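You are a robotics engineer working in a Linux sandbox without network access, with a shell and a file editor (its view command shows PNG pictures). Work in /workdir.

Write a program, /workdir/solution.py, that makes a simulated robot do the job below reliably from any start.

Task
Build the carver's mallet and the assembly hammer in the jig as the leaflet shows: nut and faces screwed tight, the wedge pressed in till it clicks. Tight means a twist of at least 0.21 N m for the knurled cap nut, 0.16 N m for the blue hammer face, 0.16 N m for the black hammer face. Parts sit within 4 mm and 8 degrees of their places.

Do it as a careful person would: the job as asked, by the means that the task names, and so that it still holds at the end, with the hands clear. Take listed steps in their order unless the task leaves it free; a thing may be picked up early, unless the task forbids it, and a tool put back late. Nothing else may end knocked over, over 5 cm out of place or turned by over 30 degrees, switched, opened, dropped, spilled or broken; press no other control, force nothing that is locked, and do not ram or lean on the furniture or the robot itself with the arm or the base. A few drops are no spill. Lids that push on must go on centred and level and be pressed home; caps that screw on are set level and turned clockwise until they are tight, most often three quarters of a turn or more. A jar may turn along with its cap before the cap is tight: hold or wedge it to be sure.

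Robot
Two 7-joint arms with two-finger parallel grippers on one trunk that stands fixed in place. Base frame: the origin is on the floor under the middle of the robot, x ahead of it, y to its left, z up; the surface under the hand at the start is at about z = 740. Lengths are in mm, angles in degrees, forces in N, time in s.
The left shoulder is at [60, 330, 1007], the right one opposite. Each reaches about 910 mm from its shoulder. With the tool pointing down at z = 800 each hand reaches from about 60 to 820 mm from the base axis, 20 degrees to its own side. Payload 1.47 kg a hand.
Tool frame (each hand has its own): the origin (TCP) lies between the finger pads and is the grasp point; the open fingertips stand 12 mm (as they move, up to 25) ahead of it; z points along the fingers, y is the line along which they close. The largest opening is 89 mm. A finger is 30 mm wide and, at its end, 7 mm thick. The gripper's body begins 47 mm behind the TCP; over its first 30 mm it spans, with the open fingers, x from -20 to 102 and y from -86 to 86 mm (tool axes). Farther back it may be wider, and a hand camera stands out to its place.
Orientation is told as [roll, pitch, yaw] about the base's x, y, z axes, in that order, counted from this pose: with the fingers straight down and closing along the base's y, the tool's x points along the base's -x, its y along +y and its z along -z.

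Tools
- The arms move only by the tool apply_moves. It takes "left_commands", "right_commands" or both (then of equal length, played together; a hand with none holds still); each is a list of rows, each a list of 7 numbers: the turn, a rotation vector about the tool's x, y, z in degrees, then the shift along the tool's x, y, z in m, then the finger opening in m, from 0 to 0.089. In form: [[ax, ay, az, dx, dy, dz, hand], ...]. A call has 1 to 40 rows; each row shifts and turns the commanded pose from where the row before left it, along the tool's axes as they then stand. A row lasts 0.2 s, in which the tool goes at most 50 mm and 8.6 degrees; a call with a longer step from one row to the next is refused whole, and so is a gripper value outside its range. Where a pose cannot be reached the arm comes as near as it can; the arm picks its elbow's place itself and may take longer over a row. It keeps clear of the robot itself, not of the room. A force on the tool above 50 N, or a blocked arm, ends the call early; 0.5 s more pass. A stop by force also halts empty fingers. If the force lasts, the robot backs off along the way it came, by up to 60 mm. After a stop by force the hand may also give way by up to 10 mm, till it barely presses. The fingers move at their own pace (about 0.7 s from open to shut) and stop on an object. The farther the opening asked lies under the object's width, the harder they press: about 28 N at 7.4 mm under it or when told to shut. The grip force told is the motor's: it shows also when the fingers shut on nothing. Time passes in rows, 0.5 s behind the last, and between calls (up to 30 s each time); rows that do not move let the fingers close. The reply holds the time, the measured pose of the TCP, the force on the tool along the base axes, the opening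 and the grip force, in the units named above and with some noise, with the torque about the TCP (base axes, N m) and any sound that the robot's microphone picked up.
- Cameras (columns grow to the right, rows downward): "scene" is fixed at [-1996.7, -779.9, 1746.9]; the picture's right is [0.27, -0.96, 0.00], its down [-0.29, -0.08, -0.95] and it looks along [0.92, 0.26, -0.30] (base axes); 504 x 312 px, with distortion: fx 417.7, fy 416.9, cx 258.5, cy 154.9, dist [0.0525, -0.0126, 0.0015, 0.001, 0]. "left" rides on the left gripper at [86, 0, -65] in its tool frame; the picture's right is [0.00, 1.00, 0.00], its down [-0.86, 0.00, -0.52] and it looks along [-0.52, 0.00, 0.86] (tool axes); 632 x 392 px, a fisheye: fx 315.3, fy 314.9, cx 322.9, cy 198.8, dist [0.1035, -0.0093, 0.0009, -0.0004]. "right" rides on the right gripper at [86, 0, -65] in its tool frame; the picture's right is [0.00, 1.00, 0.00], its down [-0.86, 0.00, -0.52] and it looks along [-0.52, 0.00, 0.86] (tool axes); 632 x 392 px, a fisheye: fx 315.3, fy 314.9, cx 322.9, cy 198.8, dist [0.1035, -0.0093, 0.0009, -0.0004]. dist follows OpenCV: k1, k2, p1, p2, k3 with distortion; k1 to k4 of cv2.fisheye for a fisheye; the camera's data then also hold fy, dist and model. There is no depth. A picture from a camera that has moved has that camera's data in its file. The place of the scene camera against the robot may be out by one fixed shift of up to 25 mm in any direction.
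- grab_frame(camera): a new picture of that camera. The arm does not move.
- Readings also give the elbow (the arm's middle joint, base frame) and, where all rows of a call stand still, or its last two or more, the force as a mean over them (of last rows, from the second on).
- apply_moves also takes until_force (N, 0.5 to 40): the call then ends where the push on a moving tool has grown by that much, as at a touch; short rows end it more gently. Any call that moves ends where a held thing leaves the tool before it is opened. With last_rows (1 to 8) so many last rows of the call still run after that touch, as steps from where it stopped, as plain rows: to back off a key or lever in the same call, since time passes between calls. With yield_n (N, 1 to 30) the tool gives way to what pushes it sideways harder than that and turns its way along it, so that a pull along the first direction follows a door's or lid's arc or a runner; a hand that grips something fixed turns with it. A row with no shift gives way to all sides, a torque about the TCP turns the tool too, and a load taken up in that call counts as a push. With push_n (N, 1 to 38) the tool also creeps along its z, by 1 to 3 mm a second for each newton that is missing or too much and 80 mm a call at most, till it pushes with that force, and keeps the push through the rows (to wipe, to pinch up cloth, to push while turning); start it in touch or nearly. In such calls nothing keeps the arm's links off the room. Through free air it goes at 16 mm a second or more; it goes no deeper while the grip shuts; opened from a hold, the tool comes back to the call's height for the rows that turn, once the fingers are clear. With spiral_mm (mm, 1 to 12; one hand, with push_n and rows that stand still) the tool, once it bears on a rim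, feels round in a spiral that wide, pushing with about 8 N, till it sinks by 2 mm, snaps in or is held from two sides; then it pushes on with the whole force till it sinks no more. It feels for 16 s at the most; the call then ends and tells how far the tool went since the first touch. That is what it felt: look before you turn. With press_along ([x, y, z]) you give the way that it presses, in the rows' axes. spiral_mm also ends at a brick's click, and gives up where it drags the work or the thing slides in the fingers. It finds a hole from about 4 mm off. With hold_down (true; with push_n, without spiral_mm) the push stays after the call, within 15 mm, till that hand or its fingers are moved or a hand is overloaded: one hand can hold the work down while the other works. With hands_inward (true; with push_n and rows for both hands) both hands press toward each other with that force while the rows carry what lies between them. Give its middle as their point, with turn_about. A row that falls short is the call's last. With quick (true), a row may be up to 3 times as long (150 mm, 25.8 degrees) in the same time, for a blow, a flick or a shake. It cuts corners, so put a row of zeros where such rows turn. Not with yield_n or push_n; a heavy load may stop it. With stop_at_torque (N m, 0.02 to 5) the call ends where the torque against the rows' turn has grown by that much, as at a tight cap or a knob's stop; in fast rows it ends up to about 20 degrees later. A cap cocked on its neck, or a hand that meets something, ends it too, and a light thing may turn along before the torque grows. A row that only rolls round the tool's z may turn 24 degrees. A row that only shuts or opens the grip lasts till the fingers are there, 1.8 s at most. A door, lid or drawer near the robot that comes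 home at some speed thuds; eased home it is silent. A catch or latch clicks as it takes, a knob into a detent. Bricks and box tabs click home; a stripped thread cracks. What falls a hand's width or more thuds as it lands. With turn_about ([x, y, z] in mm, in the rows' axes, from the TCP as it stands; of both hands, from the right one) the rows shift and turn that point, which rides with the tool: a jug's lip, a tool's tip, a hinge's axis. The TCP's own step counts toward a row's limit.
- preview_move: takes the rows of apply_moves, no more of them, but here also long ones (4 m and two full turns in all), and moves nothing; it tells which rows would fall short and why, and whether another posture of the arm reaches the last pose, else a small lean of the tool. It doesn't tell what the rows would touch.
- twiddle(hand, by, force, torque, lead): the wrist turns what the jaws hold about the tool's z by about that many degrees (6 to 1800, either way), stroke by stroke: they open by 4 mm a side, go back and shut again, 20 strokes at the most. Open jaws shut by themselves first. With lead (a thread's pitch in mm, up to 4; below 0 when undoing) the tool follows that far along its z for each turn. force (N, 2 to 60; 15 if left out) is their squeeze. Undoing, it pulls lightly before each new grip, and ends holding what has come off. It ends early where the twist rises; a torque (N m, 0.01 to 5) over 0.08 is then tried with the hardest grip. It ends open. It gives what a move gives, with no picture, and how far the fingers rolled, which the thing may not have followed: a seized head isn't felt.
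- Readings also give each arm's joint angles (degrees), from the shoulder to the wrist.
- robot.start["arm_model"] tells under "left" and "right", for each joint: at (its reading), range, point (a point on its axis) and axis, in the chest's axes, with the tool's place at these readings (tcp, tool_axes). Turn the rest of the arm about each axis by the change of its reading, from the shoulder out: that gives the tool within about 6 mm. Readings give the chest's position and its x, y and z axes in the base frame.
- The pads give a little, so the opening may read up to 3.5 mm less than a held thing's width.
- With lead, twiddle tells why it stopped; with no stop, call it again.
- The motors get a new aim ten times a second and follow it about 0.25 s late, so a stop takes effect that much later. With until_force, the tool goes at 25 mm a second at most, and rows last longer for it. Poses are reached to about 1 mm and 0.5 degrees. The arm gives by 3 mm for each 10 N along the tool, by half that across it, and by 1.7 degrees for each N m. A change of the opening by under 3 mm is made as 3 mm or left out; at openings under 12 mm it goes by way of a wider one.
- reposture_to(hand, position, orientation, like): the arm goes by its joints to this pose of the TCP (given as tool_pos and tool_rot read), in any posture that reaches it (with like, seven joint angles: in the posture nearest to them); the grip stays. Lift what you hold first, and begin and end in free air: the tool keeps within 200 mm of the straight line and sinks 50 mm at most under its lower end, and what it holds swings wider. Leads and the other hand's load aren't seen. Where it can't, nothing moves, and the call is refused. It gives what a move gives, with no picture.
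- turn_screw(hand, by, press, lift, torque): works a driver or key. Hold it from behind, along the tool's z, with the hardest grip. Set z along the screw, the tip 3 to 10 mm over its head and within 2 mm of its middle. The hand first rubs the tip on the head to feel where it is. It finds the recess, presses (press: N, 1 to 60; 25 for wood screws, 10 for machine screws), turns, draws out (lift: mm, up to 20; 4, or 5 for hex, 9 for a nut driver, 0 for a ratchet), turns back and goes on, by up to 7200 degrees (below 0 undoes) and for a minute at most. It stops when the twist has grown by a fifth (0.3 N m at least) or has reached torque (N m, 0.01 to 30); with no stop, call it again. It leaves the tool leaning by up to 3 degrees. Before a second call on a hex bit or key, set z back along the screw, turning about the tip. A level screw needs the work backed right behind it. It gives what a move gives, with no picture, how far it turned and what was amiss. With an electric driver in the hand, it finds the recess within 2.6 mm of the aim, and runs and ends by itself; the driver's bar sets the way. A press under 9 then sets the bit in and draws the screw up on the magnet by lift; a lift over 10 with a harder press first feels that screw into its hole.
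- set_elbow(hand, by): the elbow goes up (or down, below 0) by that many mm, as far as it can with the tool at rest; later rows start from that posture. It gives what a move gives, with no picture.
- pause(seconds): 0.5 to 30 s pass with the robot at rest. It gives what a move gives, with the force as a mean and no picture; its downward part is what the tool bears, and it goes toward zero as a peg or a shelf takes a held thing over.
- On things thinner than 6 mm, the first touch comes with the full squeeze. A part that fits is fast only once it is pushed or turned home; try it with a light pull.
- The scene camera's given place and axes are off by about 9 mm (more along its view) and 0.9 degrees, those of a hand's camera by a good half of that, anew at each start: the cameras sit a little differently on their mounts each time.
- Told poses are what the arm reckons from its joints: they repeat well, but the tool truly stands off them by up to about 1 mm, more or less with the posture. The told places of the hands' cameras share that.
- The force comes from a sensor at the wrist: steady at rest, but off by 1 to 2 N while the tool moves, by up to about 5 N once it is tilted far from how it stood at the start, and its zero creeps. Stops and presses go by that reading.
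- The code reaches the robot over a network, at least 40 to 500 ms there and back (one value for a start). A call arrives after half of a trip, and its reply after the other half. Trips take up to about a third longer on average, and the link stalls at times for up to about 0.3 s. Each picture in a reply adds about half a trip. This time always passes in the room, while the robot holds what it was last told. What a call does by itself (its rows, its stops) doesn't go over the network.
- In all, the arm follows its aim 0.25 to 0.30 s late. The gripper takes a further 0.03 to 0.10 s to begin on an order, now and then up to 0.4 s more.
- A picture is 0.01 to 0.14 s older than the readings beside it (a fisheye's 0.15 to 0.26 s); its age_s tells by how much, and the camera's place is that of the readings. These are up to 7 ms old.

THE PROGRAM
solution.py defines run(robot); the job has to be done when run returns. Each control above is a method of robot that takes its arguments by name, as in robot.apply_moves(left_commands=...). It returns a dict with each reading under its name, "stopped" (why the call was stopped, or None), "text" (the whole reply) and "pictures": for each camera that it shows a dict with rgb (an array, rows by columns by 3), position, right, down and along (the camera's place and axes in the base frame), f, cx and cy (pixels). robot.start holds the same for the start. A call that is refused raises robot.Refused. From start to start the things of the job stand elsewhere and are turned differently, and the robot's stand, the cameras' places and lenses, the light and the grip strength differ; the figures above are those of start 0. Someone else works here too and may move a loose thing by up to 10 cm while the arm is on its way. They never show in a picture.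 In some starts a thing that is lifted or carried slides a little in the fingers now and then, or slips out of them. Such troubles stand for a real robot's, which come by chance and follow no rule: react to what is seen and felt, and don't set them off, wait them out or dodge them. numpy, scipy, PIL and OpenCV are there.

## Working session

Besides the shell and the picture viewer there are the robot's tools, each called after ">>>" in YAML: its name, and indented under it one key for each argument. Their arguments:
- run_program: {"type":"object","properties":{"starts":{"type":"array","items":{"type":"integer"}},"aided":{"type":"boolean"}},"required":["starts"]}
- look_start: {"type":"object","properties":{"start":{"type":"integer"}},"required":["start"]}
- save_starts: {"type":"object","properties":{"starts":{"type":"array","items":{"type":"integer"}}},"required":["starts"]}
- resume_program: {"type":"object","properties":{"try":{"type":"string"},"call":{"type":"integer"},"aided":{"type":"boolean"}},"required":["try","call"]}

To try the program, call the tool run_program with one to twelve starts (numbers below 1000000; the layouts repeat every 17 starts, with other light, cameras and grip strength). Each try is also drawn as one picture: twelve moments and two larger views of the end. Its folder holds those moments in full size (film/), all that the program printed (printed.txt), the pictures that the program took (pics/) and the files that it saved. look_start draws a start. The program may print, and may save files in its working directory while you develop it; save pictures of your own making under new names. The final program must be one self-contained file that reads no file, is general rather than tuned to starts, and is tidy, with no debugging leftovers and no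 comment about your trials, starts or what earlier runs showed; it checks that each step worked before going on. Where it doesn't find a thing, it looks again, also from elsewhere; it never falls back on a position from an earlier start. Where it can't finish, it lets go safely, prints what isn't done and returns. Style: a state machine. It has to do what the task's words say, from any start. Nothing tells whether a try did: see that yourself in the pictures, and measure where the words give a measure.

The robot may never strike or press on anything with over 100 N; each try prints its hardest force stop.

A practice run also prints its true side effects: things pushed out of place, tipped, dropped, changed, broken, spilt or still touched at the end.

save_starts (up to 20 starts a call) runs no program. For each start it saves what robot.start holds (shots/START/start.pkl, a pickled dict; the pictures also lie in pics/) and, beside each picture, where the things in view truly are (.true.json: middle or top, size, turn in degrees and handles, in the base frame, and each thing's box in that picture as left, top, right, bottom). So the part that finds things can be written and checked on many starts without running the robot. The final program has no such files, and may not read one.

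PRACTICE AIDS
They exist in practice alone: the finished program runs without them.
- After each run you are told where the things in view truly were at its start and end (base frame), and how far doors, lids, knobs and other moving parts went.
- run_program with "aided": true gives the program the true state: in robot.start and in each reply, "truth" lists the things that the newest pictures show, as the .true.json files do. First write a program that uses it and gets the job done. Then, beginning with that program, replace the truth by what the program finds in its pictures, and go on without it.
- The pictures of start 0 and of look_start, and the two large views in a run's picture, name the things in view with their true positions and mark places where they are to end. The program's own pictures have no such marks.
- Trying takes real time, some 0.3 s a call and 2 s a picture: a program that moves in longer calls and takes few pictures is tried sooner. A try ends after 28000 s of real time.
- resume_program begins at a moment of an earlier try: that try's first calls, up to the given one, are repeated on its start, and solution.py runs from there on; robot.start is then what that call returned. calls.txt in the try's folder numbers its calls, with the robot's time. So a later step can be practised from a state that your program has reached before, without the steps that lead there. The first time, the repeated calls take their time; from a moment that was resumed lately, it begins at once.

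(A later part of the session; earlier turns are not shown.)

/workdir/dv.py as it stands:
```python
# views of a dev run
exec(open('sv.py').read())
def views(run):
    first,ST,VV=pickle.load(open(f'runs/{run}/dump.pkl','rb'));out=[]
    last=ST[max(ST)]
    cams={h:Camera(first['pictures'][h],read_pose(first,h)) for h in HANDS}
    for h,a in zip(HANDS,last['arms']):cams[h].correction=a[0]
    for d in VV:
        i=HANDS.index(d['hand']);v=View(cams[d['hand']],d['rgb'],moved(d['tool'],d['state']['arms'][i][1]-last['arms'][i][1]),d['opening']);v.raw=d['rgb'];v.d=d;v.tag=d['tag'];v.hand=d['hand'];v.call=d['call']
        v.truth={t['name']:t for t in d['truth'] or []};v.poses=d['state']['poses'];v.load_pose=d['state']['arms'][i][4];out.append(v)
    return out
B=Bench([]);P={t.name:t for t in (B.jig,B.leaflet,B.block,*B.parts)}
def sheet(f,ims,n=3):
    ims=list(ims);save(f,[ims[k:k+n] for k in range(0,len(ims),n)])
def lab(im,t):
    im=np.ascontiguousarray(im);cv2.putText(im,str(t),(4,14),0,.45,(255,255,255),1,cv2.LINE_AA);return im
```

```bash
cd /workdir && cat src/00_base.py src/40_room.py src/50_arm.py src/55_spanner.py
```

```text
"""Builds the carver's mallet and the assembly hammer in their jig.

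Lengths are mm, angles degrees, forces N. A pose is a 4 x 4 matrix.
"""
import itertools
import re
from collections import Counter
from dataclasses import dataclass, replace
from functools import cache, cached_property

import cv2
import numpy as np
from scipy.ndimage import binary_fill_holes, distance_transform_edt
from scipy.sparse.csgraph import shortest_path
from scipy.spatial import ConvexHull
from scipy.spatial.distance import cdist
from scipy.spatial.transform import Rotation

HANDS = ("left", "right")
X, Y, Z = np.eye(3)
CORNERS = np.array(list(itertools.product((-1, 1), repeat=3)))


# ---------------------------------------------------------------- geometry

def shift(x=0.0, y=0.0, z=0.0):
    pose = np.eye(4)
    pose[:3, 3] = x, y, z
    return pose


def turn(axis, angle=1.0):
    pose = np.eye(4)
    pose[:3, :3] = cv2.Rodrigues(np.radians(angle) * np.asarray(axis, float))[0]
    return pose


def nudge(step):
    """The pose of three shifts and a rotation vector."""
    pose = turn(step[3:6])
    pose[:3, 3] = step[:3]
    return pose


def rotvec(pose):
    return Rotation.from_matrix(pose[:3, :3]).as_rotvec(degrees=True)


def inverse(pose):
    out = np.eye(4)
    out[:3, :3] = pose[:3, :3].T
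    out[:3, 3] = -pose[:3, 3] @ pose[:3, :3]
    return out


def carry(pose, points):
    return np.asarray(points) @ pose[:3, :3].T + pose[:3, 3]


def place(pose):
    return pose[:3, 3].copy()


def moved(pose, offset):
    return shift(*offset) @ pose


def length(vectors):
    return np.linalg.norm(vectors, axis=-1)


def unit(vectors):
    return vectors / np.maximum(length(vectors), 1e-9)[..., None]


def dot(a, b):
    return np.sum(a * b, axis=-1)


def heading(vector):
    return np.degrees(np.arctan2(vector[1], vector[0]))


def angle_between(a, b):
    return np.degrees(np.arccos(np.clip(dot(unit(a), unit(b)), -1, 1)))


def blend(a, b, share):
    """The pose that lies this share of the straight way from a to b."""
    pose = a @ turn(rotvec(inverse(a) @ b), share)
    pose[:3, 3] += share * (place(b) - place(a))
    return pose


POINTING_DOWN = turn(Y, 180)


def read_pose(reply, hand):
    pose = shift(*reply[hand + "_tool_pos"])
    pose[:3, :3] = Rotation.from_euler("xyz", reply[hand + "_tool_rot"], degrees=True).as_matrix()
    return pose @ POINTING_DOWN


# --------------------------------------------------------------- clearance
# The robot is a cloud of balls (x, y, z, radius), the room a set of boxes with rounded corners.

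BODY_BALLS = np.array([
    (0, -30, -67, 24), (0, 0, -69, 24), (0, 30, -67, 24), (0, -22, -95, 32), (0, 22, -95, 32),
    (0, -14, -130, 39), (0, 14, -130, 39), (0, 0, -170, 43), (0, 0, -210, 46), (0, 0, -255, 50),
    (0, 44, -165, 15), (-44, 0, -98, 28), (92, 0, -78, 23), (70, 0, -98, 12), (50, 0, -112, 12)], float)


def hand_balls(opening):
    """The fingers, the gripper's body, its camera and the wrist, in the tool's frame."""
    finger = np.array([(-11, 3.5, -4, 4), (0, 3.5, -4, 4), (11, 3.5, -4, 4), (-10, 5, -14, 5), (10, 5, -14, 5),
                       (-9, 6, -27, 7), (9, 6, -27, 7), (-6, 9, -43, 11), (6, 9, -43, 11),
                       (0, 16, -58, 15), (0, 30, -75, 13)]) + (0, opening / 2, fingertip(opening), 0)
    return np.r_[finger, finger * (1, -1, 1, 1), BODY_BALLS]


def carry_balls(poses, balls):
    """The balls as they lie in each of the poses."""
    poses = np.reshape(poses, (-1, 4, 4))
    centres = balls[:, :3] @ poses[:, :3, :3].transpose(0, 2, 1) + poses[:, None, :3, 3]
    return np.dstack([centres, np.tile(balls[:, 3], (len(poses), 1))])


def link_balls(starts, ends, radius, count):
    shares = np.linspace(0, 1, count)[:, None]
    centres = starts[:, None] * (1 - shares) + ends[:, None] * shares
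    return np.dstack([centres, np.full(centres.shape[:2], radius)])


def shape_balls(shape, pose):
    """Balls that roughly cover a carried thing."""
    balls = []
    for centre, half, _ in shape.bulk:
        radius = min(half)
        steps = [np.linspace(radius - h, h - radius, int(np.ceil(h / max(radius, 12))) + (h > radius)) for h in half]
        balls += [(*carry(pose @ centre, point), radius) for point in itertools.product(*steps)]
    return np.array(balls)


def apart(balls, others):
    """The gap between two clouds of balls."""
    return np.min(cdist(balls[:, :3], others[:, :3]) - balls[:, 3:] - others[:, 3])


class Room:
    """The table, points well inside its edge, and the (shape, pose) things on it, taken as smaller by a slack."""

    def __init__(self, table, inner, things, slack):
        self.table, self.inner, self.slack = table, inner, slack
        bulk = [(inverse(pose @ centre), half, rounding)
                for shape, pose in things for centre, half, rounding in shape.bulk]
        self.backs, self.halves, self.roundings = (np.array(column) for column in zip(*bulk))

    def gaps(self, balls):
        """How far each ball is from the nearest thing."""
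        local = np.tensordot(balls[..., :3], self.backs[:, :3, :3], (-1, -1)) + self.backs[:, :3, 3]
        x, y, z = np.moveaxis(abs(local) - self.halves, -1, 0)

        def beyond(a, b):
            return np.hypot(np.maximum(a, 0), np.maximum(b, 0)) + np.minimum(np.maximum(a, b), 0)

        sideways = beyond(x + self.roundings, y + self.roundings) - self.roundings
        return np.min(beyond(sideways, z), axis=-1) - balls[..., 3] + self.slack

    def heights(self, balls):
        return balls[..., 2] - balls[..., 3] - self.table

    def clearance(self, balls):
        return np.min(np.minimum(self.gaps(balls), self.heights(balls)), axis=-1)

    def risks(self, points):
        """How bad a fall from these points would be: from high up, and near the table's edge or beyond it."""
        sides = ConvexHull(self.inner[:, :2]).equations
        outside = np.max(points[:, :2] @ sides[:, :2].T + sides[:, 2], axis=1)
        return (points[:, 2] - self.table) / 200 * (1 + np.exp(np.minimum(outside, 150) / 40))


# -------------------------------------------------------------------- arms

class Setback(Exception):
    """A step did not work out; the job looks at what there is and goes on from there."""


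class Link:
    """The robot, its newest readings and what it has heard."""

    def __init__(self, robot):
        self.robot, self.reply, self.sounds = robot, robot.start, []

    def call(self, control, **arguments):
        try:
            self.reply = getattr(self.robot, control)(**arguments)
        except self.robot.Refused as refusal:
            raise Setback(f"{control} was refused: {refusal}") from None
        self.sounds += re.findall(r"heard:(.*)", self.reply["text"])
        return self.reply


class Arm:
    """One arm with its gripper and camera. Its poses are freed of the arm's own small offset."""

    WIDE_OPEN = 88.0
    STRAY = 15.0

    def __init__(self, link, hand):
        self.link, self.hand = link, hand
        self.side = 1 if hand == "left" else -1
        self.chain = Chain(link.reply, hand)
        self.camera = Camera(link.reply["pictures"][hand], read_pose(link.reply, hand))
        self.home = self.chain.easiest(shift(330, 520 * self.side, 1100) @ aimed(35 * self.side, 0))[0]
        self.shoulder_ball = np.array([(*self.chain.shoulder, 125)])
        self.offset = np.zeros(3)
        self.asked = self.WIDE_OPEN
        self.other = None
        self.way_out = None
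        self.load = None
        self.load_pose = None

    def reading(self, name):
        return np.array(self.link.reply[f"{self.hand}_{name}"], float)

    @property
    def pose(self):
        return moved(read_pose(self.link.reply, self.hand), -self.offset)

    @property
    def posture(self):
        return self.reading("joint angles")

    @property
    def opening(self):
        return float(self.reading("opening"))

    def look(self, opening=None):
        """A view once the arm has settled, with the fingers opened so far."""
        if opening in (None, self.asked):
            self.link.call("pause", seconds=0.5)
        else:
            self.grip(opening)
        picture = self.link.robot.grab_frame(camera=self.hand)["pictures"][self.hand]
        return View(self.camera, picture["rgb"], self.pose, self.opening)

    # ---- straight moves

    def play(self, steps, **options):
        """Sends steps of the tool as rows; returns why they ended early, or None."""
        rows = [[*rotvec(step).tolist(), *(place(step) / 1000).tolist(), self.asked / 1000] for step in steps]
        reply = self.link.call("apply_moves", **{self.hand + "_commands": rows[:40]}, **options)
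        too_far = re.search(r"out of reach.*?row (\d+)", reply["text"])
        if too_far and not reply["stopped"]:
            back = [-value for value in rows[int(too_far[1]) - 1][:6]] + [self.asked / 1000]
            self.link.call("apply_moves", **{self.hand + "_commands": [back]})
            return "out of reach"
        return reply["stopped"] or (self.play(steps[40:], **options) if steps[40:] else None)

    def glide(self, *goals, speed=120.0, **options):
        """Goes straight through the poses."""
        poses = [self.pose]
        for goal in goals:
            start = poses[-1]
            way = inverse(start) @ goal
            count = int(max(length(place(way)) / (0.2 * speed), length(rotvec(way)) / 7)) + 1
            poses += [blend(start, goal, (k + 1) / count) for k in range(count)]
        return self.play([inverse(a) @ b for a, b in itertools.pairwise(poses)], **options)

    def grip(self, opening):
        self.asked = float(np.clip(opening, 0, self.WIDE_OPEN))
        self.play([np.eye(4)])

    def go_in(self, way_out):
        """Notes that the hand leaves free air here, and in which direction it gets back."""
        self.way_out = way_out, place(self.pose)

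    def back_out(self, **options):
        """Gets back to free air; returns why it could not, or None."""
        if self.way_out:
            direction, free = self.way_out
            goal = moved(self.pose, direction * max(dot(free - place(self.pose), direction), 0))
            if stopped := self.glide(goal, speed=80, **options):
                return stopped
        self.way_out = None
        return None

    # ---- planning

    def arm_balls(self, postures):
        tools, elbows, wrists = self.chain.forward(postures)
        flanges = tools[:, :3, 3] - 215 * tools[:, :3, 2]
        return np.hstack([link_balls(flanges, wrists, 50, 3), link_balls(wrists, elbows, 66, 8),
                          link_balls(elbows, 0 * elbows + self.chain.shoulder, 70, 4)])

    def balls(self, postures):
        hand = hand_balls(self.opening)
        if self.load:
            hand = np.r_[hand, shape_balls(self.load.shape, self.load_pose)]
        return np.hstack([carry_balls(self.chain.forward(postures)[0], hand), self.arm_balls(postures)])

    def sweep(self, postures, opening):
        """One cloud of balls for the empty hand and its arm in all these postures."""
        hand = carry_balls(self.chain.forward(postures)[0], hand_balls(opening))
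        return np.hstack([hand, self.arm_balls(postures)]).reshape(-1, 4)

    @cached_property
    def parked(self):
        return np.r_[self.sweep(self.home, self.WIDE_OPEN), self.shoulder_ball]

    def route(self, poses, opening, room):
        """The cost and the postures of straight moves through the poses, or None if they are blocked."""
        hand = carry_balls(poses, hand_balls(opening))
        gaps = room.gaps(hand)
        gap = min(np.min(gaps), np.min(gaps[0]) - room.slack)
        if gap < 1.0 or np.min(room.heights(hand)) < 0:
            return None
        for last in self.chain.easiest(poses[-1]):
            postures = [last]
            for pose in poses[-2::-1]:
                postures.insert(0, self.chain.follow(postures[0], pose))
                if postures[0] is None:
                    break
            else:
                postures = np.array(postures)
                if (np.min(room.clearance(self.arm_balls(postures))) > 10
                        and apart(self.sweep(postures, opening), self.other.parked) > 10):
                    return np.max(self.chain.strain(postures)) + 2 * np.exp(-gap / 5), postures
        return None

    def clearances(self, postures, room):
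        """How far the arm and its load are from the room, and from the other arm, in each posture."""
        balls, theirs = self.balls(postures), np.r_[self.other.balls(self.other.posture)[0], self.other.shoulder_ball]
        return np.c_[room.clearance(balls), [apart(mine, theirs) for mine in balls]]

    def hop_is_clear(self, ends, margins, roomy, room):
        """Whether the straight way between two postures keeps the margins at its ends, and more between them."""
        postures = np.linspace(*ends, int(length(ends[1] - ends[0]) / 3) + 2)
        track = self.chain.forward(postures)[0][:, None, :3, 3]
        needed = np.minimum(margins[0] + 0.2 * length(track - track[0]), margins[1] + 0.2 * length(track - track[-1]))
        return np.all(self.clearances(postures, room) > np.minimum(needed, roomy))

    def likely_stops(self, ends, count):
        """Postures back from and over both ends of a way, and so many more between them, the wider the more."""
        stops, poses, random = [self.home], self.chain.forward(ends)[0], np.random.default_rng(0)
        for posture, pose in zip(ends, poses):
            for back, rise in ((60, 0), (140, 0), (0, 80), (60, 160), (60, 260)):
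                stops.append(self.chain.follow(posture, moved(pose @ shift(z=-back), rise * Z)))
        low, high = np.sort(poses[:, :3, 3], axis=0) + count * np.array([(-1, -1, 0), (1, 1, 1.5)])
        for posture in np.linspace(*ends, count) + random.normal(0, count / 6, (count, 7)):
            pose = self.chain.forward(posture)[0][0]
            stops.append(self.chain.follow(posture, moved(pose, random.uniform(low, high) - place(pose))))
        return np.array([stop for stop in stops if stop is not None])

    def hop_costs(self, nodes, room):
        """About the time of each hop between two postures; with a load, weighed by the risk on the way."""
        times = 30 + np.max(abs(nodes[:, None] - nodes), axis=-1)
        if self.load:
            tools = self.chain.forward(np.linspace(nodes[:, None], nodes, 7).reshape(-1, 7))[0]
            times *= room.risks(tools[:, :3, 3]).reshape(-1, *times.shape).mean(axis=0)
        return times

    def way_to(self, goal, room):
        """Postures that lead to the goal by clear hops."""
        ends = np.array([self.posture, goal])
        margins = np.maximum(self.clearances(ends, room) - 3, [[-np.inf], [-3]])
        for count, roomy in ((50, 22), (90, 22), (100, 15), (180, 10)):
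            nodes = self.likely_stops(ends, count)
            nodes = np.r_[ends, nodes[np.all(self.clearances(nodes, room) > roomy, axis=1)]]
            needed, costs = np.r_[margins, np.full((len(nodes) - 2, 2), roomy)], self.hop_costs(nodes, room)
            while (after := shortest_path(costs, indices=1, return_predecessors=True)[1])[0] >= 0:
                way, hop = [], [0, after[0]]
                while self.hop_is_clear(nodes[hop], needed[hop], roomy, room):
                    way.append(nodes[hop[1]])
                    if hop[1] == 1:
                        return way
                    hop = [hop[1], after[hop[1]]]
                costs[hop, hop[::-1]] = np.inf
        raise Setback(f"the {self.hand} arm finds no clear way")

    # ---- moves through free air

    def reposture(self, posture):
        pose = moved(self.chain.forward(posture)[0][0], self.offset) @ POINTING_DOWN
        angles = Rotation.from_matrix(pose[:3, :3]).as_euler("xyz", degrees=True)
        reply = self.link.call("reposture_to", hand=self.hand, position=place(pose).tolist(),
                               orientation=angles.tolist(), like=posture.tolist())
        return reply["stopped"] or (np.max(abs(self.posture - posture)) > 2 * self.STRAY and "wrong posture")

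    def trace(self, track):
        """Goes through postures: by rows as far as these keep near them, else by a short change of posture."""
        posture, goals = self.posture, []
        for planned, pose in zip(track, self.chain.forward(track)[0]):
            posture = self.chain.follow(posture, pose)
            if posture is None or np.max(abs(posture - planned)) > self.STRAY:
                break
            goals.append(pose)
        rest = track[max(len(goals), 1):]
        stopped = self.glide(*goals, speed=220) if goals else self.reposture(track[0])
        return stopped or (len(rest) and self.trace(rest))

    def travel(self, goal, room, retries=2):
        if np.max(abs(goal - self.posture)) < self.STRAY and np.allclose(self.chain.forward(goal)[0], self.pose, atol=3):
            return
        track = []
        for start, end in itertools.pairwise([self.posture, *self.way_to(goal, room)]):
            steps = [inverse(a) @ b for a, b in itertools.pairwise(self.chain.forward(np.linspace(start, end, 11))[0])]
            count = max(max(length(place(step)) / 4, length(rotvec(step)) / 0.68) for step in steps)
            track += list(np.linspace(start, end, int(max(count, np.max(abs(end - start)) / 9)) + 2)[1:])
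        stopped = self.trace(np.array(track)) or (np.max(abs(goal - self.posture)) > 8 and self.reposture(goal))
        note("travel", len(track), "off", np.round(self.posture - goal))
        if stopped == "wrong posture" and retries:
            self.travel(goal, room, retries - 1)
        elif stopped:
            raise Setback(f"the {self.hand} arm was stopped on its way: {stopped}")

    def facing(self, point, distance, yaw, tilt):
        """The pose of the tool in which its camera looks at a point."""
        pose = aimed(yaw, tilt)
        return moved(pose, point - carry(pose @ self.camera.mount, distance * Z))


class Spanner:
    """A hand that turns its load on a thread. Angles count clockwise from the start of a stroke."""

    def __init__(self, arm, reach):
        self.arm, self.reach = arm, reach
        self.axis = reach.pose @ shift(z=2.5)
        self.stroke = reach.stroke - 5
        self.to_go = 360.0 * arm.load.seat.turns
        self.idle_twists = []
        self.stops = 0

    @property
    def angle(self):
        return 100 - heading((inverse(self.axis) @ self.arm.pose @ self.arm.load_pose @ turn(Z, 100))[:, 0])

    def wrench(self):
        """The two sideways forces and the twist that the wrist feels, in the thread's axes."""
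        force, lever = self.arm.reading("contact_force"), (place(self.arm.pose) - place(self.axis)) / 1000
        moment = self.arm.reading("moment") + np.cross(lever, force)
        return np.r_[force @ self.axis[:3, :2], moment @ self.axis[:3, 2]]

    def swing(self, angle, pace, *first_steps, **options):
        count, load, start = int(abs(angle) / pace) + 1, self.arm.load_pose, self.angle
        step = load @ turn(Z, -angle / count) @ inverse(load)
        stopped = self.arm.play([*first_steps] + [step] * count, quick=pace > 8, **options)
        self.stops += bool(stopped and "torque" not in stopped)
        if self.stops > 2:
            raise Setback(f"the hand was stopped as it turned: {stopped}")
        self.to_go -= max(self.angle - start, 0)

    def catch(self):
        """Starts the thread under a slight push, and tries with a light pull whether it holds."""
        load = self.arm.load_pose
        self.swing(self.stroke, 8, load @ shift(z=-1.5) @ inverse(load))
        note("caught at", place(inverse(self.axis) @ self.arm.pose @ load), self.wrench())
        return bool(self.arm.glide(moved(self.arm.pose, 28 * self.axis[:3, 2]), speed=10, until_force=5))

    def release(self):
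        """Opens the fingers; returns the wrench that went with them."""
        held = self.wrench()
        self.arm.grip(self.reach.opening)
        return held - self.wrench()

    def go_back(self):
        arm, grip = self.arm, self.reach.grip
        arm.load_pose = inverse(grip.pose)
        self.swing(-self.angle, 23, inverse(arm.pose) @ self.axis @ turn(Z, -self.angle) @ grip.pose)
        self.idle_twists.append(self.wrench()[2])

    def run_on(self):
        """A stroke with a light grip; returns whether it got stiff. A sideways force tells where the axis truly is."""
        self.go_back()
        self.arm.asked = self.reach.grip.width - 4.5
        pace = 8 if self.to_go < self.stroke + 60 else 23 if self.reach.grip.pose[2, 2] < -0.999 else 12
        self.swing(self.stroke - self.angle, pace, np.eye(4), stop_at_torque=0.18)
        if self.arm.opening < self.arm.asked + 2:
            raise Setback(f"the {self.arm.load.name} is not on its thread")
        strain = self.release()
        self.axis = self.axis @ shift(*np.clip(0.15 * strain[:2], -1, 1))
        note("stroke", strain, self.angle, self.to_go)
        return strain[2] > 0.07 or self.angle < self.stroke - 10

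    def tighten(self, enough):
        """Small steps with the hardest grip, till the twist is enough or the fingers slide; returns the twist."""
        self.go_back()
        self.arm.grip(0)
        felt = []
        while len(felt) < 2 or (len(felt) < 11 and 0.08 < max(felt) < enough):
            self.swing(4.0, 8)
            felt.append(self.wrench()[2] - np.median(self.idle_twists))
        note("twists", np.array(felt), "to go", self.to_go, self.wrench())
        return max(felt) if length(self.release()[:2]) < 10 else 0.0
```

```bash
cd /workdir && cat src/60_things.py; cat mk.py; cat x_inj.py; cat t22.py; cat ev.sh; cat ed.py
```

```text
# -------------------------------------------------------- things of the job

@dataclass(eq=False)
class Grip:
    """A way to hold a part: the tool's pose in the part's frame, and the point of the pads that bears."""
    pose: np.ndarray
    width: float
    point: np.ndarray
    cost: float


def waist(height, yaw=0.0, pitch=0.0, roll=0.0):
    """A frame on a part's axis: fingers come down its z and close along its y."""
    return shift(z=height) @ turn(Z, yaw) @ turn(Y, pitch) @ turn(X, roll)


def pinch(width, frame, depth, lean, cost):
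    """Pads on a waist, with the tool leaning so far and the fingertips reaching that deep below it."""
    inset = depth / (abs(np.sin(np.radians(lean))) + np.cos(np.radians(lean)))
    point = np.array([-np.sign(lean) * max(15 - inset, 0), 0, fingertip(width) - inset])
    return Grip(frame @ aimed(0, lean) @ shift(*-point), width, point, cost)


def all_round(depth, *waists):
    """Grips from every side on each (width, frame, cost)."""
    return [pinch(width, frame @ turn(Y, pitch), depth, lean, cost + abs(lean) / 40)
            for width, frame, cost in waists for pitch in (0, 90, 180, 270) for lean in (0, -20, -35, 25, 45, 53, 60)]


def way_up(tool):
    """The most upward direction in which open fingers leave a part alone."""
    return unit(Z - tool[:3, 1] * tool[2, 1])


@dataclass(eq=False)
class Seat:
    """A part's place on another thing and the length of its way in; a thread's turns and the twist when tight."""
    base: "Thing"
    pose: np.ndarray
    travel: float
    turns: int = 0
    twist: float = 0.0
    clicks: bool = False


@dataclass(eq=False)
class Thing:
    """Something on the table.

    tint: its brightness, redness and blueness against the mat, then how far each may stray.
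    folds: in how many turns about its z it looks the same. reversible: it does so upside down, too.
    lies: its pose over the point of the table where it lies.
    level: the height of its outline as seen from above.
    band: points on its axis within the blue band. hole: the radii of an oval round the hole in its underside.
    grips, spare_grips, holds: the ways to carry it to its seat, to move it on the table, and to keep it still.
    """
    name: str
    shape: Shape
    tint: tuple
    folds: int
    lies: np.ndarray
    level: float
    seat: Seat = None
    grips: list = None
    spare_grips: list = None
    holds: list = None
    reversible: bool = False
    band: np.ndarray = None
    hole: tuple = None
    pose: np.ndarray = None

    def middle(self, pose):
        return self.shape.middle(pose)

    def folds_from_above(self, pose):
        return self.folds if abs(pose[2, 2]) > 0.9 else 1

    def alike(self, pose):
        return [pose @ turn(Z, 360 * k / self.folds) for k in range(self.folds)]

    def ways_to_lie(self):
        """Its poses on a table: as it is laid out, and on each other side that looks different."""
        ways = {}
        for side in (UPRIGHT, turn(X, 180), turn(Y, 90), turn(Y, -90), turn(X, 90), turn(X, -90)):
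            pose = side @ self.lies
            pose = self.shape.lowered(moved(pose, -self.middle(pose)), 0)
            x, _, z = np.round(pose[2, :3])
            if self.middle(pose)[2] < 35:
                ways.setdefault((abs(x) * (self.folds != ROUND), abs(z) if self.reversible else z), pose)
        return list(ways.values())

    def turned_like(self, pose, model):
        """Of the poses that come to the same as the first, the one nearest to the model."""
        between = inverse(pose) @ model
        angle = heading((between[0, 0] + between[1, 1], between[1, 0] - between[0, 1]))
        return pose @ turn(Z, angle if self.folds == ROUND else round(angle * self.folds / 360) * 360 / self.folds)

    def refit(self, views, pose, reaches):
        """Fits the thing where it lies."""
        doubt = (5, 5, 0, 0, 0, 0 if self.folds_from_above(pose) == ROUND else 10)
        return fit(views, self.shape, pose, doubt, reaches, frame=shift(*self.middle(pose)))

    def right_way_round(self, views, pose):
        """How well marks that the outline does not show bear out the pose: a blue band, a dark hole."""
        def tint_at(points, rise=0.0):
            points = carry(pose, [points]) + rise * Z
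            return np.mean([sample(view.tints, view.pixels(points)) for view in views], axis=(0, 1, 2))

        if self.band is not None and tint_at(self.band, HEAD_AXIS)[2] < tint_at(self.band * (1, -1, 1), HEAD_AXIS)[2]:
            return 0.0
        if not self.hole or abs(pose[2, 2]) < 0.4:
            return 1.0
        top = 2 * self.middle(UPRIGHT) * (pose[2, 2] > 0)
        dark = tint_at(top + oval(*self.hole, 2, 12)[0])[0] - tint_at(top + oval(2.5, 2.5, 2, 12)[0])[0] > 0.5
        return (1.2 if dark else 0.85) if self.reversible or pose[2, 2] < 0 else 0.8 if dark else 1.0


ROUND = 24
UPRIGHT = np.eye(4)
METAL = None
MAT = (0.0, 0.0, 0.0, 0.70, 0.07, 0.08)
PAPER = (0.85, 0.20, 0.15, 0.40, 0.12, 0.15)
WOOD = (0.40, 0.43, -0.25, 0.30, 0.12, 0.15)
BLACK = (-0.55, 0.24, 0.15, 0.35, 0.10, 0.10)
BLUE = (0.0, -0.22, 0.66, 0.35, 0.18, 0.22)
BROWN = (-0.30, 0.47, -0.02, 0.30, 0.14, 0.13)
CREAM = (0.60, 0.31, -0.08, 0.30, 0.10, 0.12)
ORANGE = (0.14, 0.61, -0.42, 0.33, 0.13, 0.21)
RED = (-0.12, 0.95, -0.05, 0.35, 0.30, 0.18)
YELLOW = (0.40, 0.38, -0.58, 0.30, 0.10, 0.20)

# Name, height, radius at the top and at the bottom, tint.
RINGS = (("brass cone", 14, 21.5, 15.0, METAL), ("brown ring", 12, 23.4, 22.5, BROWN),
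         ("cream ring", 18, 24.8, 23.4, CREAM), ("red ring", 10, 25.6, 24.8, RED),
         ("yellow ring", 18, 27.0, 25.6, YELLOW), ("black ring", 10, 27.8, 27.0, BLACK),
         ("orange ring", 16, 28.9, 27.7, ORANGE), ("brass disc", 8, 25.3, 25.3, METAL))
# How far the tool leans when it threads a part on, and how unwelcome that is: at 45 degrees the spindle
# passes between the gripper and its camera.
LEANS = ((45, 0.0), (38, 1.5), (55, 3.0), (25, 9.0), (0, 9.0))


def lying(height, middle):
    return shift(-middle, 0, height) @ turn(Y, 90)


def make_parts(jig):
    """The parts in the order of the leaflet."""
    def handle_grips(width, height):
        ways = (90, 35, 0.0), (90, 25, 0.5), (90, 45, 2.0), (90, 15, 2.0), (90, 0, 3.0), (-90, 0, 4.0)
        return [pinch(width, waist(height, pitch=pitch), depth, lean, cost + extra)
                for pitch, lean, cost in ways for depth, extra in ((13, 0.0), (9, 2.0))]

    def handle_waists(*sizes):
        return all_round(9, *[(width, waist(height, yaw), cost) for width, height, yaw, cost in sizes])

    mallet = Thing("mallet handle", mallet_handle_shape(), ORANGE, ROUND, lying(30, MALLET_END / 2), 32,
                   Seat(jig, shift(*MALLET_SOCKET, PLATE_TOP), SOCKET_TOP - PLATE_TOP), handle_grips(27, 94),
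                   handle_waists((27, 90, 0, 0.0), (31.5, 55, 0, 3.0), (18, 138, 0, 5.0), (18, 175, 0, 9.0)),
                   [pinch(28, waist(78, pitch=90), 13, lean, lean / 30) for lean in (0, 15, 30)])
    hammer = Thing("hammer handle", hammer_handle_shape(), BROWN, 2, lying(27, HAMMER_END / 2), 32,
                   Seat(jig, shift(*HAMMER_SOCKET, PLATE_TOP), SOCKET_TOP - PLATE_TOP), handle_grips(26.5, 115),
                   handle_waists((27, 105, 0, 0.0), (20, 105, 90, 2.0), (31, 65, 0, 3.0), (22, 65, 90, 5.0),
                                 (24.5, 150, 0, 3.0), (18.6, 150, 90, 5.0), (24, 200, 0, 9.0), (17.2, 200, 90, 9.0)))
    parts, level = [mallet, hammer], MALLET_SHOULDER
    for name, height, top, bottom, tint in RINGS:
        bore = 10.4 if name == "brass disc" else 9.6
        shape = ring_shape(height, (top, top), (bottom, bottom), (bore, bore))
        hold = height / 2 if top == bottom else height - 2
        parts.append(Thing(name, shape, tint, ROUND, UPRIGHT, height, Seat(mallet, shift(z=level), MALLET_END - level),
                           [pinch(2 * top, waist(hold), hold - 1.5, lean, cost) for lean, cost in LEANS],
                           all_round(height / 2 - 1.5, (2 * top, waist(height / 2), 0.0)), reversible=top == bottom))
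        level += height
    nut = Thing("cap nut", nut_shape(), METAL, ROUND, UPRIGHT, 12,
                Seat(mallet, shift(z=level), MALLET_END - level, turns=6, twist=0.21),
                [pinch(31.6, waist(8), 5, lean, cost) for lean, cost in ((0, 0.0), (25, 1.0), (45, 2.0))],
                all_round(5, (31.6, waist(7), 0.0)), hole=(8, 8))
    collar = Thing("collar", ring_shape(12, (13.6, 18.9), (11.7, 16.7), (9.1, 12.5), 2.8), METAL, 2, UPRIGHT, 12,
                   Seat(hammer, shift(z=HAMMER_SHOULDER), HAMMER_END - HAMMER_SHOULDER),
                   [pinch(width, waist(10, yaw), 8.5, lean, cost + extra)
                    for width, yaw, extra in ((27.2, 90, 0.0), (37.8, 0, 1.0)) for lean, cost in LEANS],
                   all_round(4.5, (27.2, waist(6, 90), 0.0), (37.8, waist(6), 1.0)))
    head = Thing("hammer head", head_shape(), CREAM, 1, UPRIGHT, 32,
                 Seat(hammer, shift(z=HAMMER_SHOULDER + 12), HAMMER_END - HAMMER_SHOULDER - 12),
                 [pinch(50.5, waist(HEAD_AXIS, yaw), 16, lean, lean / 30) for yaw in (90, -90) for lean in (0, 25, 45)],
                 all_round(12, *[(44 if roll == 90 else 50.5, waist(HEAD_AXIS, yaw, roll=roll), abs(roll) / 40)
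                                 for yaw in (90, -90) for roll in (0, 40, -40, 90)]),
                 [pinch(50.5, waist(HEAD_AXIS, yaw), 16, lean, abs(lean) / 15)
                  for yaw in (90, -90) for lean in (0, -25, -45, 25, 45)],
                 reversible=True, band=np.array([(0, y, HEAD_AXIS) for y in (-34.5, -36, -37.5, -39)]), hole=(11.5, 18))
    ways = (31, 90, 45, 0.0), (29, 90, 55, 1.0), (34.5, 90, 30, 1.5), (34.5, -90, 0, 3.0)
    wedge = Thing("wedge", wedge_shape(), RED, 2, lying(7, 16.5), 10,
                  Seat(hammer, shift(z=HAMMER_END - BLADE), BLADE, clicks=True),
                  [pinch(31.8, waist(height, pitch=pitch), 5.5, lean, cost) for height, pitch, lean, cost in ways],
                  all_round(5.5, (31.8, waist(26), 0.0), (13.8, waist(26, 90), 1.0),
                            (33, waist(16.5, roll=90), 2.0), (33, waist(16.5, roll=-90), 2.0)))
    parts += [nut, collar, head, wedge]
    for name, tint, end in (("black face", BLACK, 1), ("blue face", BLUE, -1)):
        seat = Seat(head, shift(0, end * HEAD_END, HEAD_AXIS) @ turn(X, -90 * end), STUD_END - HEAD_END,
                    turns=4, twist=0.16)
        grips = [pinch(45.8, waist(13), 10, lean, cost) for lean, cost in ((0, 0.0), (25, 8.0), (45, 12.0))]
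        parts.append(Thing(name, face_shape(), tint, ROUND, UPRIGHT, 18, seat, grips,
                           all_round(9, (45.8, waist(12), 0.0)), hole=(8, 8)))
    return parts


# mk.py [--stop part] [--resume rundir call] [--with extra.py]  -> dev build of solution.py
import sys,glob,pickle,base64,zlib
a=sys.argv[1:];stop=a[a.index('--stop')+1] if '--stop' in a else None;res=None;c0=0
if '--resume' in a:
    i=a.index('--resume');first,states,_=pickle.load(open(f'runs/{a[i+1]}/dump.pkl','rb'));c0=int(a[i+2])
    first.pop('truth',None);res=base64.b64encode(zlib.compress(pickle.dumps((first,states[c0])))).decode()
s=''.join(open(f).read() for f in sorted(glob.glob('src/*.py')))+open('dev.py').read()+f'STOP={stop!r}\nCALL0={c0}\nRESUME={res!r}\n'
if '--with' in a:s+=open(a[a.index('--with')+1]).read()
compile(s,'solution.py','exec');open('solution.py','w').write(s)

RS = {}
old_bring = Job.bring
def x_bring(self):
    e, b, spy = self.errand, self.bench, self.link.robot; arm, part = e.arm, e.part
    if not RS:
        R = RS['r'] = np.random.default_rng(int(np.sum(spy.start['pictures']['left']['rgb'][::7, ::7])))
        w = np.array([.5, .5, 1.5, .7, .7, .7, .7, .7, .7, 1, 1.5, 1.5, 1.5, 1.5, 1.2, 1.2]); RS['p'] = [b.parts[i] for i in R.choice(16, 4, False, w / w.sum())]
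        note('PLAN', [p.name for p in RS['p']])
    R = RS['r']
    if part not in RS['p']: return old_bring(self)
    RS['p'].remove(part); mode = 'lift' if R.random() < .35 else 'carry'
    if mode == 'lift':
        d = unit(arm.pose[:3, 0] * (1, 1, 0)); p = arm.pose; g = moved(p, R.uniform(15, 40) * d); s = inverse(p) @ g; q = arm.chain.follow(arm.posture, moved(p, 100 * d))
        if b.room().clearance(carry_balls(moved(p, 100 * d), hand_balls(80)))[0] < 10 or q is None or b.room().clearance(arm.arm_balls(q))[0] < 10: mode = 'carry'
        else: arm.asked = e.fetch.grip.width + 12; arm.play([s, s])
    if mode == 'carry':
        w = [arm.posture, *arm.way_to(e.bring.posture, b.room())]
        q = np.concatenate([np.linspace(x, y, int(abs(x - y).max() / 5) + 2)[1:] for x, y in itertools.pairwise(w)])
        arm.trace(q[:max(1, int(len(q) * R.uniform(0.1, 1.05)))]); arm.grip(e.fetch.grip.width + 12)
    note('DROP', part.name, mode, place(arm.pose)); arm.grip(e.fetch.grip.width - 10); self.check_hold()
    return old_bring(self)
Job.bring = x_bring
# why no grip: t22.py run...
exec(open('t3.py').read());import sys
for run in sys.argv[1:]:
    ST=pickle.load(open(f'runs/{run}/dump.pkl','rb'))[1];call=max(k for k in ST if ST[k]['state']=='choose');j=job_at(run,call);b=j.bench;p=b.to_do[0];room=b.room(p);o=[]
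    for g in p.spare_grips+p.grips:
        for pose in p.alike(p.pose):
            tool=pose@g.pose
            if abs(tool[2,1])>.75 or tool[2,2]>-.15:continue
            B=carry_balls([tool,moved(tool,55*way_up(tool))],hand_balls(g.width+10));G=room.gaps(B);gap=G.min();h=room.heights(B).min()
            o.append((round(float(min(gap-1,h)),1),round(float(gap),1),round(float(h),1),int(G.min(0).argmin()),int(angle_between(tool[:3,2],-Z)),int(heading(tool[:3,0])),[len(a.chain.easiest(tool)) for a in j.arms] if min(gap,h)>-1 else 0,[bool(a.route([moved(tool,55*way_up(tool)),tool],g.width+10,room)) for a in j.arms]))
    print(run,p.name,p.middle(p.pose),len(o))
    for x in sorted(o,key=lambda x:-x[0])[:5]:print('  ',x)
    t=time.time()
    try:e=b.errand(p);print('  OK',e.arm.hand,e.to_seat,e.fetch.cost,e.bring.tipped,time.time()-t)
    except Setback as s:print('  ',s,time.time()-t)
#!/bin/bash
# ev.sh runprefix : events per run
for d in runs/$1*; do echo "--- $d"; awk '/^== /{s=$2" "$3" "$4; if(n>2)print "attempts",p,n; n=0} /left to go/{n++;p=s} /in hand/{h=$0} /SLID/{print s,h} /twists|DROP|located|SETBACK|lean|pressed|REFUSED|Traceback|Error/{print s,$0} /heard/{sub(/ .*heard/," heard");print s,$0}' $d/log.txt | sed -E 's/ +/ /g; s/# //' | cut -c1-170 | head -${2:-30}; done
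def sub(f,*pairs):
    s=open(f).read()
    for a,b in pairs:
        if isinstance(a,tuple): i=s.index(a[0]);j=s.index(a[1],i);s=s[:i]+b+s[j:]
        else:
            assert a in s,(f,a);s=s.replace(a,b)
    open(f,'w').write(s)
```

```bash
cd /workdir && export OMP_NUM_THREADS=1 && sed -i 's/\.tipped/.topples/' t22.py && cat dev.py && cat t3.py tfall2.py tdet2.py && (timeout 400 python3 t22.py 025_start64 025_start69 2>&1 | tail -20)
```

```text
# ---- development harness
import pickle, base64, time, traceback, zlib
np.set_printoptions(precision=2, suppress=True, linewidth=200)
LOGF = None; CALLS = [0]; VIEWS = []; STATES = {}; JOB = []
def note(*a):
    if LOGF and a[0] != 'judged': print('   #', *[round(float(x), 3) if isinstance(x, (float, np.floating)) else x for x in a], file=LOGF, flush=True)
def all_things(b): return (b.jig, b.leaflet, b.block, *b.parts)
def flat(r): return r and {**vars(r), 'grip': vars(r.grip), 'helper': flat(r.helper)}
def unflat(d): return d and Reach(**{**{k: v for k, v in d.items() if k != 'tipped'}, 'grip': Grip(**d['grip']), 'helper': unflat(d['helper'])})
def snap(job):
    b = job.bench
    return dict(poses={t.name: t.pose for t in all_things(b)}, done=[p.name for p in b.done], rests=[p for s, p in b.rests], bare=b.bare.astype(np.float16), table=b.table, mat=b.mat, sounds=list(job.link.sounds), ways=[a.way_out for a in job.arms],
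                arms=[(a.camera.correction, a.offset, a.asked, a.load and a.load.name, a.load_pose) for a in job.arms],
                errand=job.errand and (job.errand.part.name, job.errand.arm.hand, None, flat(job.errand.fetch), flat(job.errand.bring), job.errand.to_seat))
def restore(job, s):
    b = job.bench; by = {t.name: t for t in all_things(b)}
    for k, p in s['poses'].items(): by[k].pose = p
    b.done = [by[k] for k in s['done']]; b.rests = [(rest_shape(), p) for p in s['rests']]; b.bare = s['bare'].astype(float); b.table = s['table']; b.mat = s.get('mat')
    job.link.sounds = s.get('sounds', ['snap'])
    for a, w in zip(job.arms, s.get('ways', ())): a.way_out = w
    if len(b.bare): b.bare[:, 2] = b.table
    for a, (c, o, k, l, lp) in zip(job.arms, s['arms']): a.camera.correction, a.offset, a.asked, a.load, a.load_pose = c, o, k, by.get(l), lp
    if s.get('errand'):
        p, h, g, f, br, ts = s['errand']; job.errand = Errand(by[p], job.arms[HANDS.index(h)], unflat(f), unflat(br), ts)
class Spy:
    def __init__(s, robot): s.robot = robot; s.start = robot.start; s.Refused = robot.Refused; s.last = robot.start
    def __getattr__(s, name):
        def f(**k):
            CALLS[0] += 1
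            try: r = getattr(s.robot, name)(**k)
            except s.Refused as e: CALLS[0] -= 1; print(CALLS[0], name, 'REFUSED', e, np.round(k.get('like', 0)), file=LOGF, flush=True); raise
            h = k.get('hand') or k.get('camera') or next((x for x in HANDS if x + '_commands' in k), None) or s.__dict__.get('h', 'left'); s.h = h
            if name == 'grab_frame':
                a = JOB[0].arms[HANDS.index(h)]
                VIEWS.append(dict(call=CALLS[0], hand=h, rgb=r['pictures'][h]['rgb'], tool=a.pose, opening=a.opening, truth=r.get('truth'), state=snap(JOB[0]), tag=s.__dict__.get('tag')))
                print(CALLS[0], 'pic', h, 'view', len(VIEWS) - 1, file=LOGF, flush=True); return r
            known = tuple(x + ':' for x in r)
            extra = [l for l in r['text'].split('\n') if not l.startswith(('time', 'left_', 'right_', 'chest', 'left joints', 'right joints'))]
            if name == 'preview_move': print(CALLS[0], 'preview', r['text'][:400].replace('\n', ' '), file=LOGF, flush=True); return r
            if name == 'reposture_to' or len(k.get(h + '_commands', '')) > 3: extra.insert(0, 'q %s' % np.round(r[h + '_joint angles']).astype(int))
            rows = k.get(h + '_commands')
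            print(CALLS[0], r['time'], name[:5], h[0], len(rows) if rows else '', {a: b for a, b in k.items() if 'comm' not in a and a not in ('hand', 'position', 'orientation', 'like', 'seconds', 'turn_about', 'press_along')} or '',
                  r[h + '_tool_pos'], 'F', r[h + '_contact_force'], 'M', r[h + '_moment'], 'o', r[h + '_opening'], r[h + '_grasp_force'], ' '.join(extra)[:400], file=LOGF, flush=True)
            return r
        return f
def run(robot):
    global LOGF
    LOGF = open('log.txt', 'w'); spy = Spy(robot)
    if RESUME:
        start, state = pickle.loads(zlib.decompress(base64.b64decode(RESUME)))
        for p in start['pictures'].values(): p['rgb'] = np.zeros((392, 632, 3), np.uint8)
        spy.start = start
    first = {**spy.start, 'pictures': {h: {k: v for k, v in spy.start['pictures'][h].items() if k != 'rgb'} for h in HANDS}}
    job = Job(spy); JOB[:] = [job]
    def traced(name, f):
        def g():
            e = job.errand; spy.tag = (name, e and e.part.name)
            print('==', name, '' if name in ('choose', 'survey') or not e else '%s %s tilt %.0f' % (e.part.name, e.arm.hand, angle_between(e.fetch.grip.pose[:3, 2], -Z)), 'after call', CALLS[0], 'cpu %.0f' % time.process_time(), file=LOGF, flush=True)
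            STATES.setdefault(CALLS[0], {**snap(job), 'state': name})
            if name == 'choose':
                if STOP and STOP in [p.name for p in job.bench.done]: return None
            try: return f()
            except Setback as s: note('SETBACK', s); raise
        return g
    src = list(vars(Job))
    for name in src[src.index('survey'):]:
        if callable(getattr(job, name)) and not name.startswith('_') and getattr(Job, name).__code__.co_argcount == 1 and name not in ('check_hold',): setattr(job, name, traced(name, getattr(job, name)))
    if RESUME:
        restore(job, state); job.arms[0].link.reply = robot.start; job.survey = getattr(job, state.get('state', 'choose')); CALLS[0] = CALL0
    try: job.run()
    except Exception: traceback.print_exc(file=LOGF); print('EXC', traceback.format_exc()[-200:])
    finally: LOGF.flush(); pickle.dump((first, STATES, VIEWS), open('dump.pkl', 'wb'))
exec(open('dv.py').read());exec(open('dev.py').read().split('class Spy')[0].replace('def note','def note_'))
def job_at(run,call,**q):
    first,ST,VV=pickle.load(open(f'runs/{run}/dump.pkl','rb'));del VV
    for p in first['pictures'].values(): p['rgb']=np.zeros((392,632,3),np.uint8)
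    class R: start=first
    j=Job(R);restore(j,ST[call]);j.link.reply=dict(first)
    for a in j.arms:
        j.link.reply[a.hand+'_joint angles']=q.get(a.hand,a.home);j.link.reply[a.hand+'_opening']=a.asked+10*bool(a.load)
    return j
# Bench.locate on dataset 024: search views then close views
exec(open('t3.py').read());import sys,os
DBG=[]
def note(*a):
    if a[0]=='judged':DBG.append(a[1:])
def ttilt(k,pose):
    a=angle_between(pose[:3,1 if k=='hammer head' else 2],Z);return 180-a if k=='black face' else a
FOUND={}
def cases(s):
    FOUND.clear()
    V=views(f'024_start{s}');G={};old=[v for v in V if v.tag[0]=='survey'];gone=[];mat=Chart(old,740).mat()
    for v in V:
        if v.tag and len(v.tag)>2:G.setdefault(v.tag[1],[]).append(v)
    for k,vs in G.items():
        ts=[v.truth[tn(k)] for v in vs if tn(k) in v.truth]
        if not ts or ts[-1]['centre'][2]<735:t=None
        else:t=ts[-1]
        st=vs[0].d['state'];b=Bench([]);by={x.name:x for x in all_things(b)}
        for n,p in st['poses'].items():by[n].pose=p
        b.done=[by[n] for n in st['done']];b.table=st['table'];b.bare=st['bare'].astype(float);b.first_views=old;b.mat=mat;by[k].pose=None
        b.rests=[(rest_shape(),p) for p in st['rests'][:2]]+gone
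        for n,p in FOUND.items():by[n].pose=p
        yield k,t,vs,b,by[k]
        if t:
            sh=Shape();sh.add_box((-25,-25,0),(25,25,20),edges=False);gone=gone+[(sh,shift(*t['centre'][:2],740))]
if __name__=='__main__':
  for s in map(int,sys.argv[1:]):
    o=[];ok=[];ok0=[];t0=time.time()
    for k,t,vs,b,p in cases(s):
        se=[v for v in vs if v.tag[0]=='search'];cl=[v for v in vs if v.tag[0]=='close'];hand=np.array(vs[0].tag[3])
        m0,pose=b.locate(p,se,np.r_[hand[:2],740],250)
        if not t:o.append('%s OFF m%.2f'%(k,m0));continue
        c=np.array(t['centre'],float)
        if pose is None or length(p.middle(pose)-c)>25 or m0<.33:o.append('[%s search m%.2f d%.0f n%d e%.0f]'%(k,m0,length((c-hand)[:2]),len(se),length(p.middle(pose)-c) if pose is not None else -1));c0=c
        else:c0=p.middle(pose);ok0.append(m0)
        if len(cl)<2:continue
        m,pose=b.locate(p,cl,c0,45);FOUND[k]=pose
        e=length(p.middle(pose)-c);a=ttilt(k,pose);da=min(abs(a-t['tilt']),abs(180-a-t['tilt']) if 'disc' in k or 'head' in k else 999)
        if e>3 or da>7:o.append('%s(t%d f%.0f) m%.2f e%.0f a%.0f'%(k,t['tilt'],t['foot_top_z'][0]-740,m,e,a))
        else:ok.append(m)
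    print(s,'%.0fs'%(time.time()-t0),'search ok',len(ok0),np.sort(ok0)[:2],'close ok',len(ok),np.sort(ok)[:2],' | '.join(o),flush=True)
# survey regression on dev runs
exec(open('t3.py').read());import sys
M=[]
def note(*a):M.append((round(float(a[2]),2),a[1]))
for run in sys.argv[1:]:
    V=views(run);S=[v for v in V if v.tag[0]=='survey'];st=V[len(S)].d['state'];b=Bench([]);b.jig.pose=st['poses']['jig'];b.leaflet.pose=st['poses']['leaflet'];b.table=st['table']
    print([length(place(Chart([v for v in S if v.hand==h][:4],740).jig(b.jig))-place(b.jig.pose)).round().item() for h in HANDS],end=' ')
    T={k:t for v in S for k,t in v.truth.items()};t0=time.time();b.take_stock(S)
    e={p.name:(round(float(length((p.middle(p.pose)-p.middle(st['poses'][p.name]))[:2])),1) if p.pose is not None else 999) for p in b.parts}
    print(run,'%.0fs'%(time.time()-t0),{k:v for k,v in e.items() if v>1.5},sorted(M)[:2]);M.clear()
025_start64 cap nut [482.46 -98.23 751.28] 384
   (-4.3, -3.3, 3.9, 2, 19, -89, 0, [False, False])
   (-4.3, -3.3, 4.1, 11, 25, 90, 0, [False, False])
   (-4.3, -3.3, 5.1, 11, 25, 90, 0, [False, False])
   (-4.6, -3.6, 4.3, 11, 45, 90, 0, [False, False])
   (-4.6, -3.6, 5.3, 11, 45, 90, 0, [False, False])
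  OK left True 1.5293338335620184 False 14.865577697753906
025_start69 hammer handle [ 349.11 -275.16  756.6 ] 104
   (7.1, 33.5, 7.1, 33, 45, 179, [0, 3], [False, False])
   (7.0, 12.2, 7.0, 16, 45, 179, [0, 3], [False, True])
   (7.0, 19.8, 7.0, 34, 35, -1, [3, 3], [False, True])
   (7.0, 20.1, 7.0, 33, 53, -179, [0, 3], [False, True])
   (6.9, 15.5, 6.9, 6, 35, -1, [0, 3], [False, True])
  OK right False 1.2143352364575264 True 10.85037088394165
```

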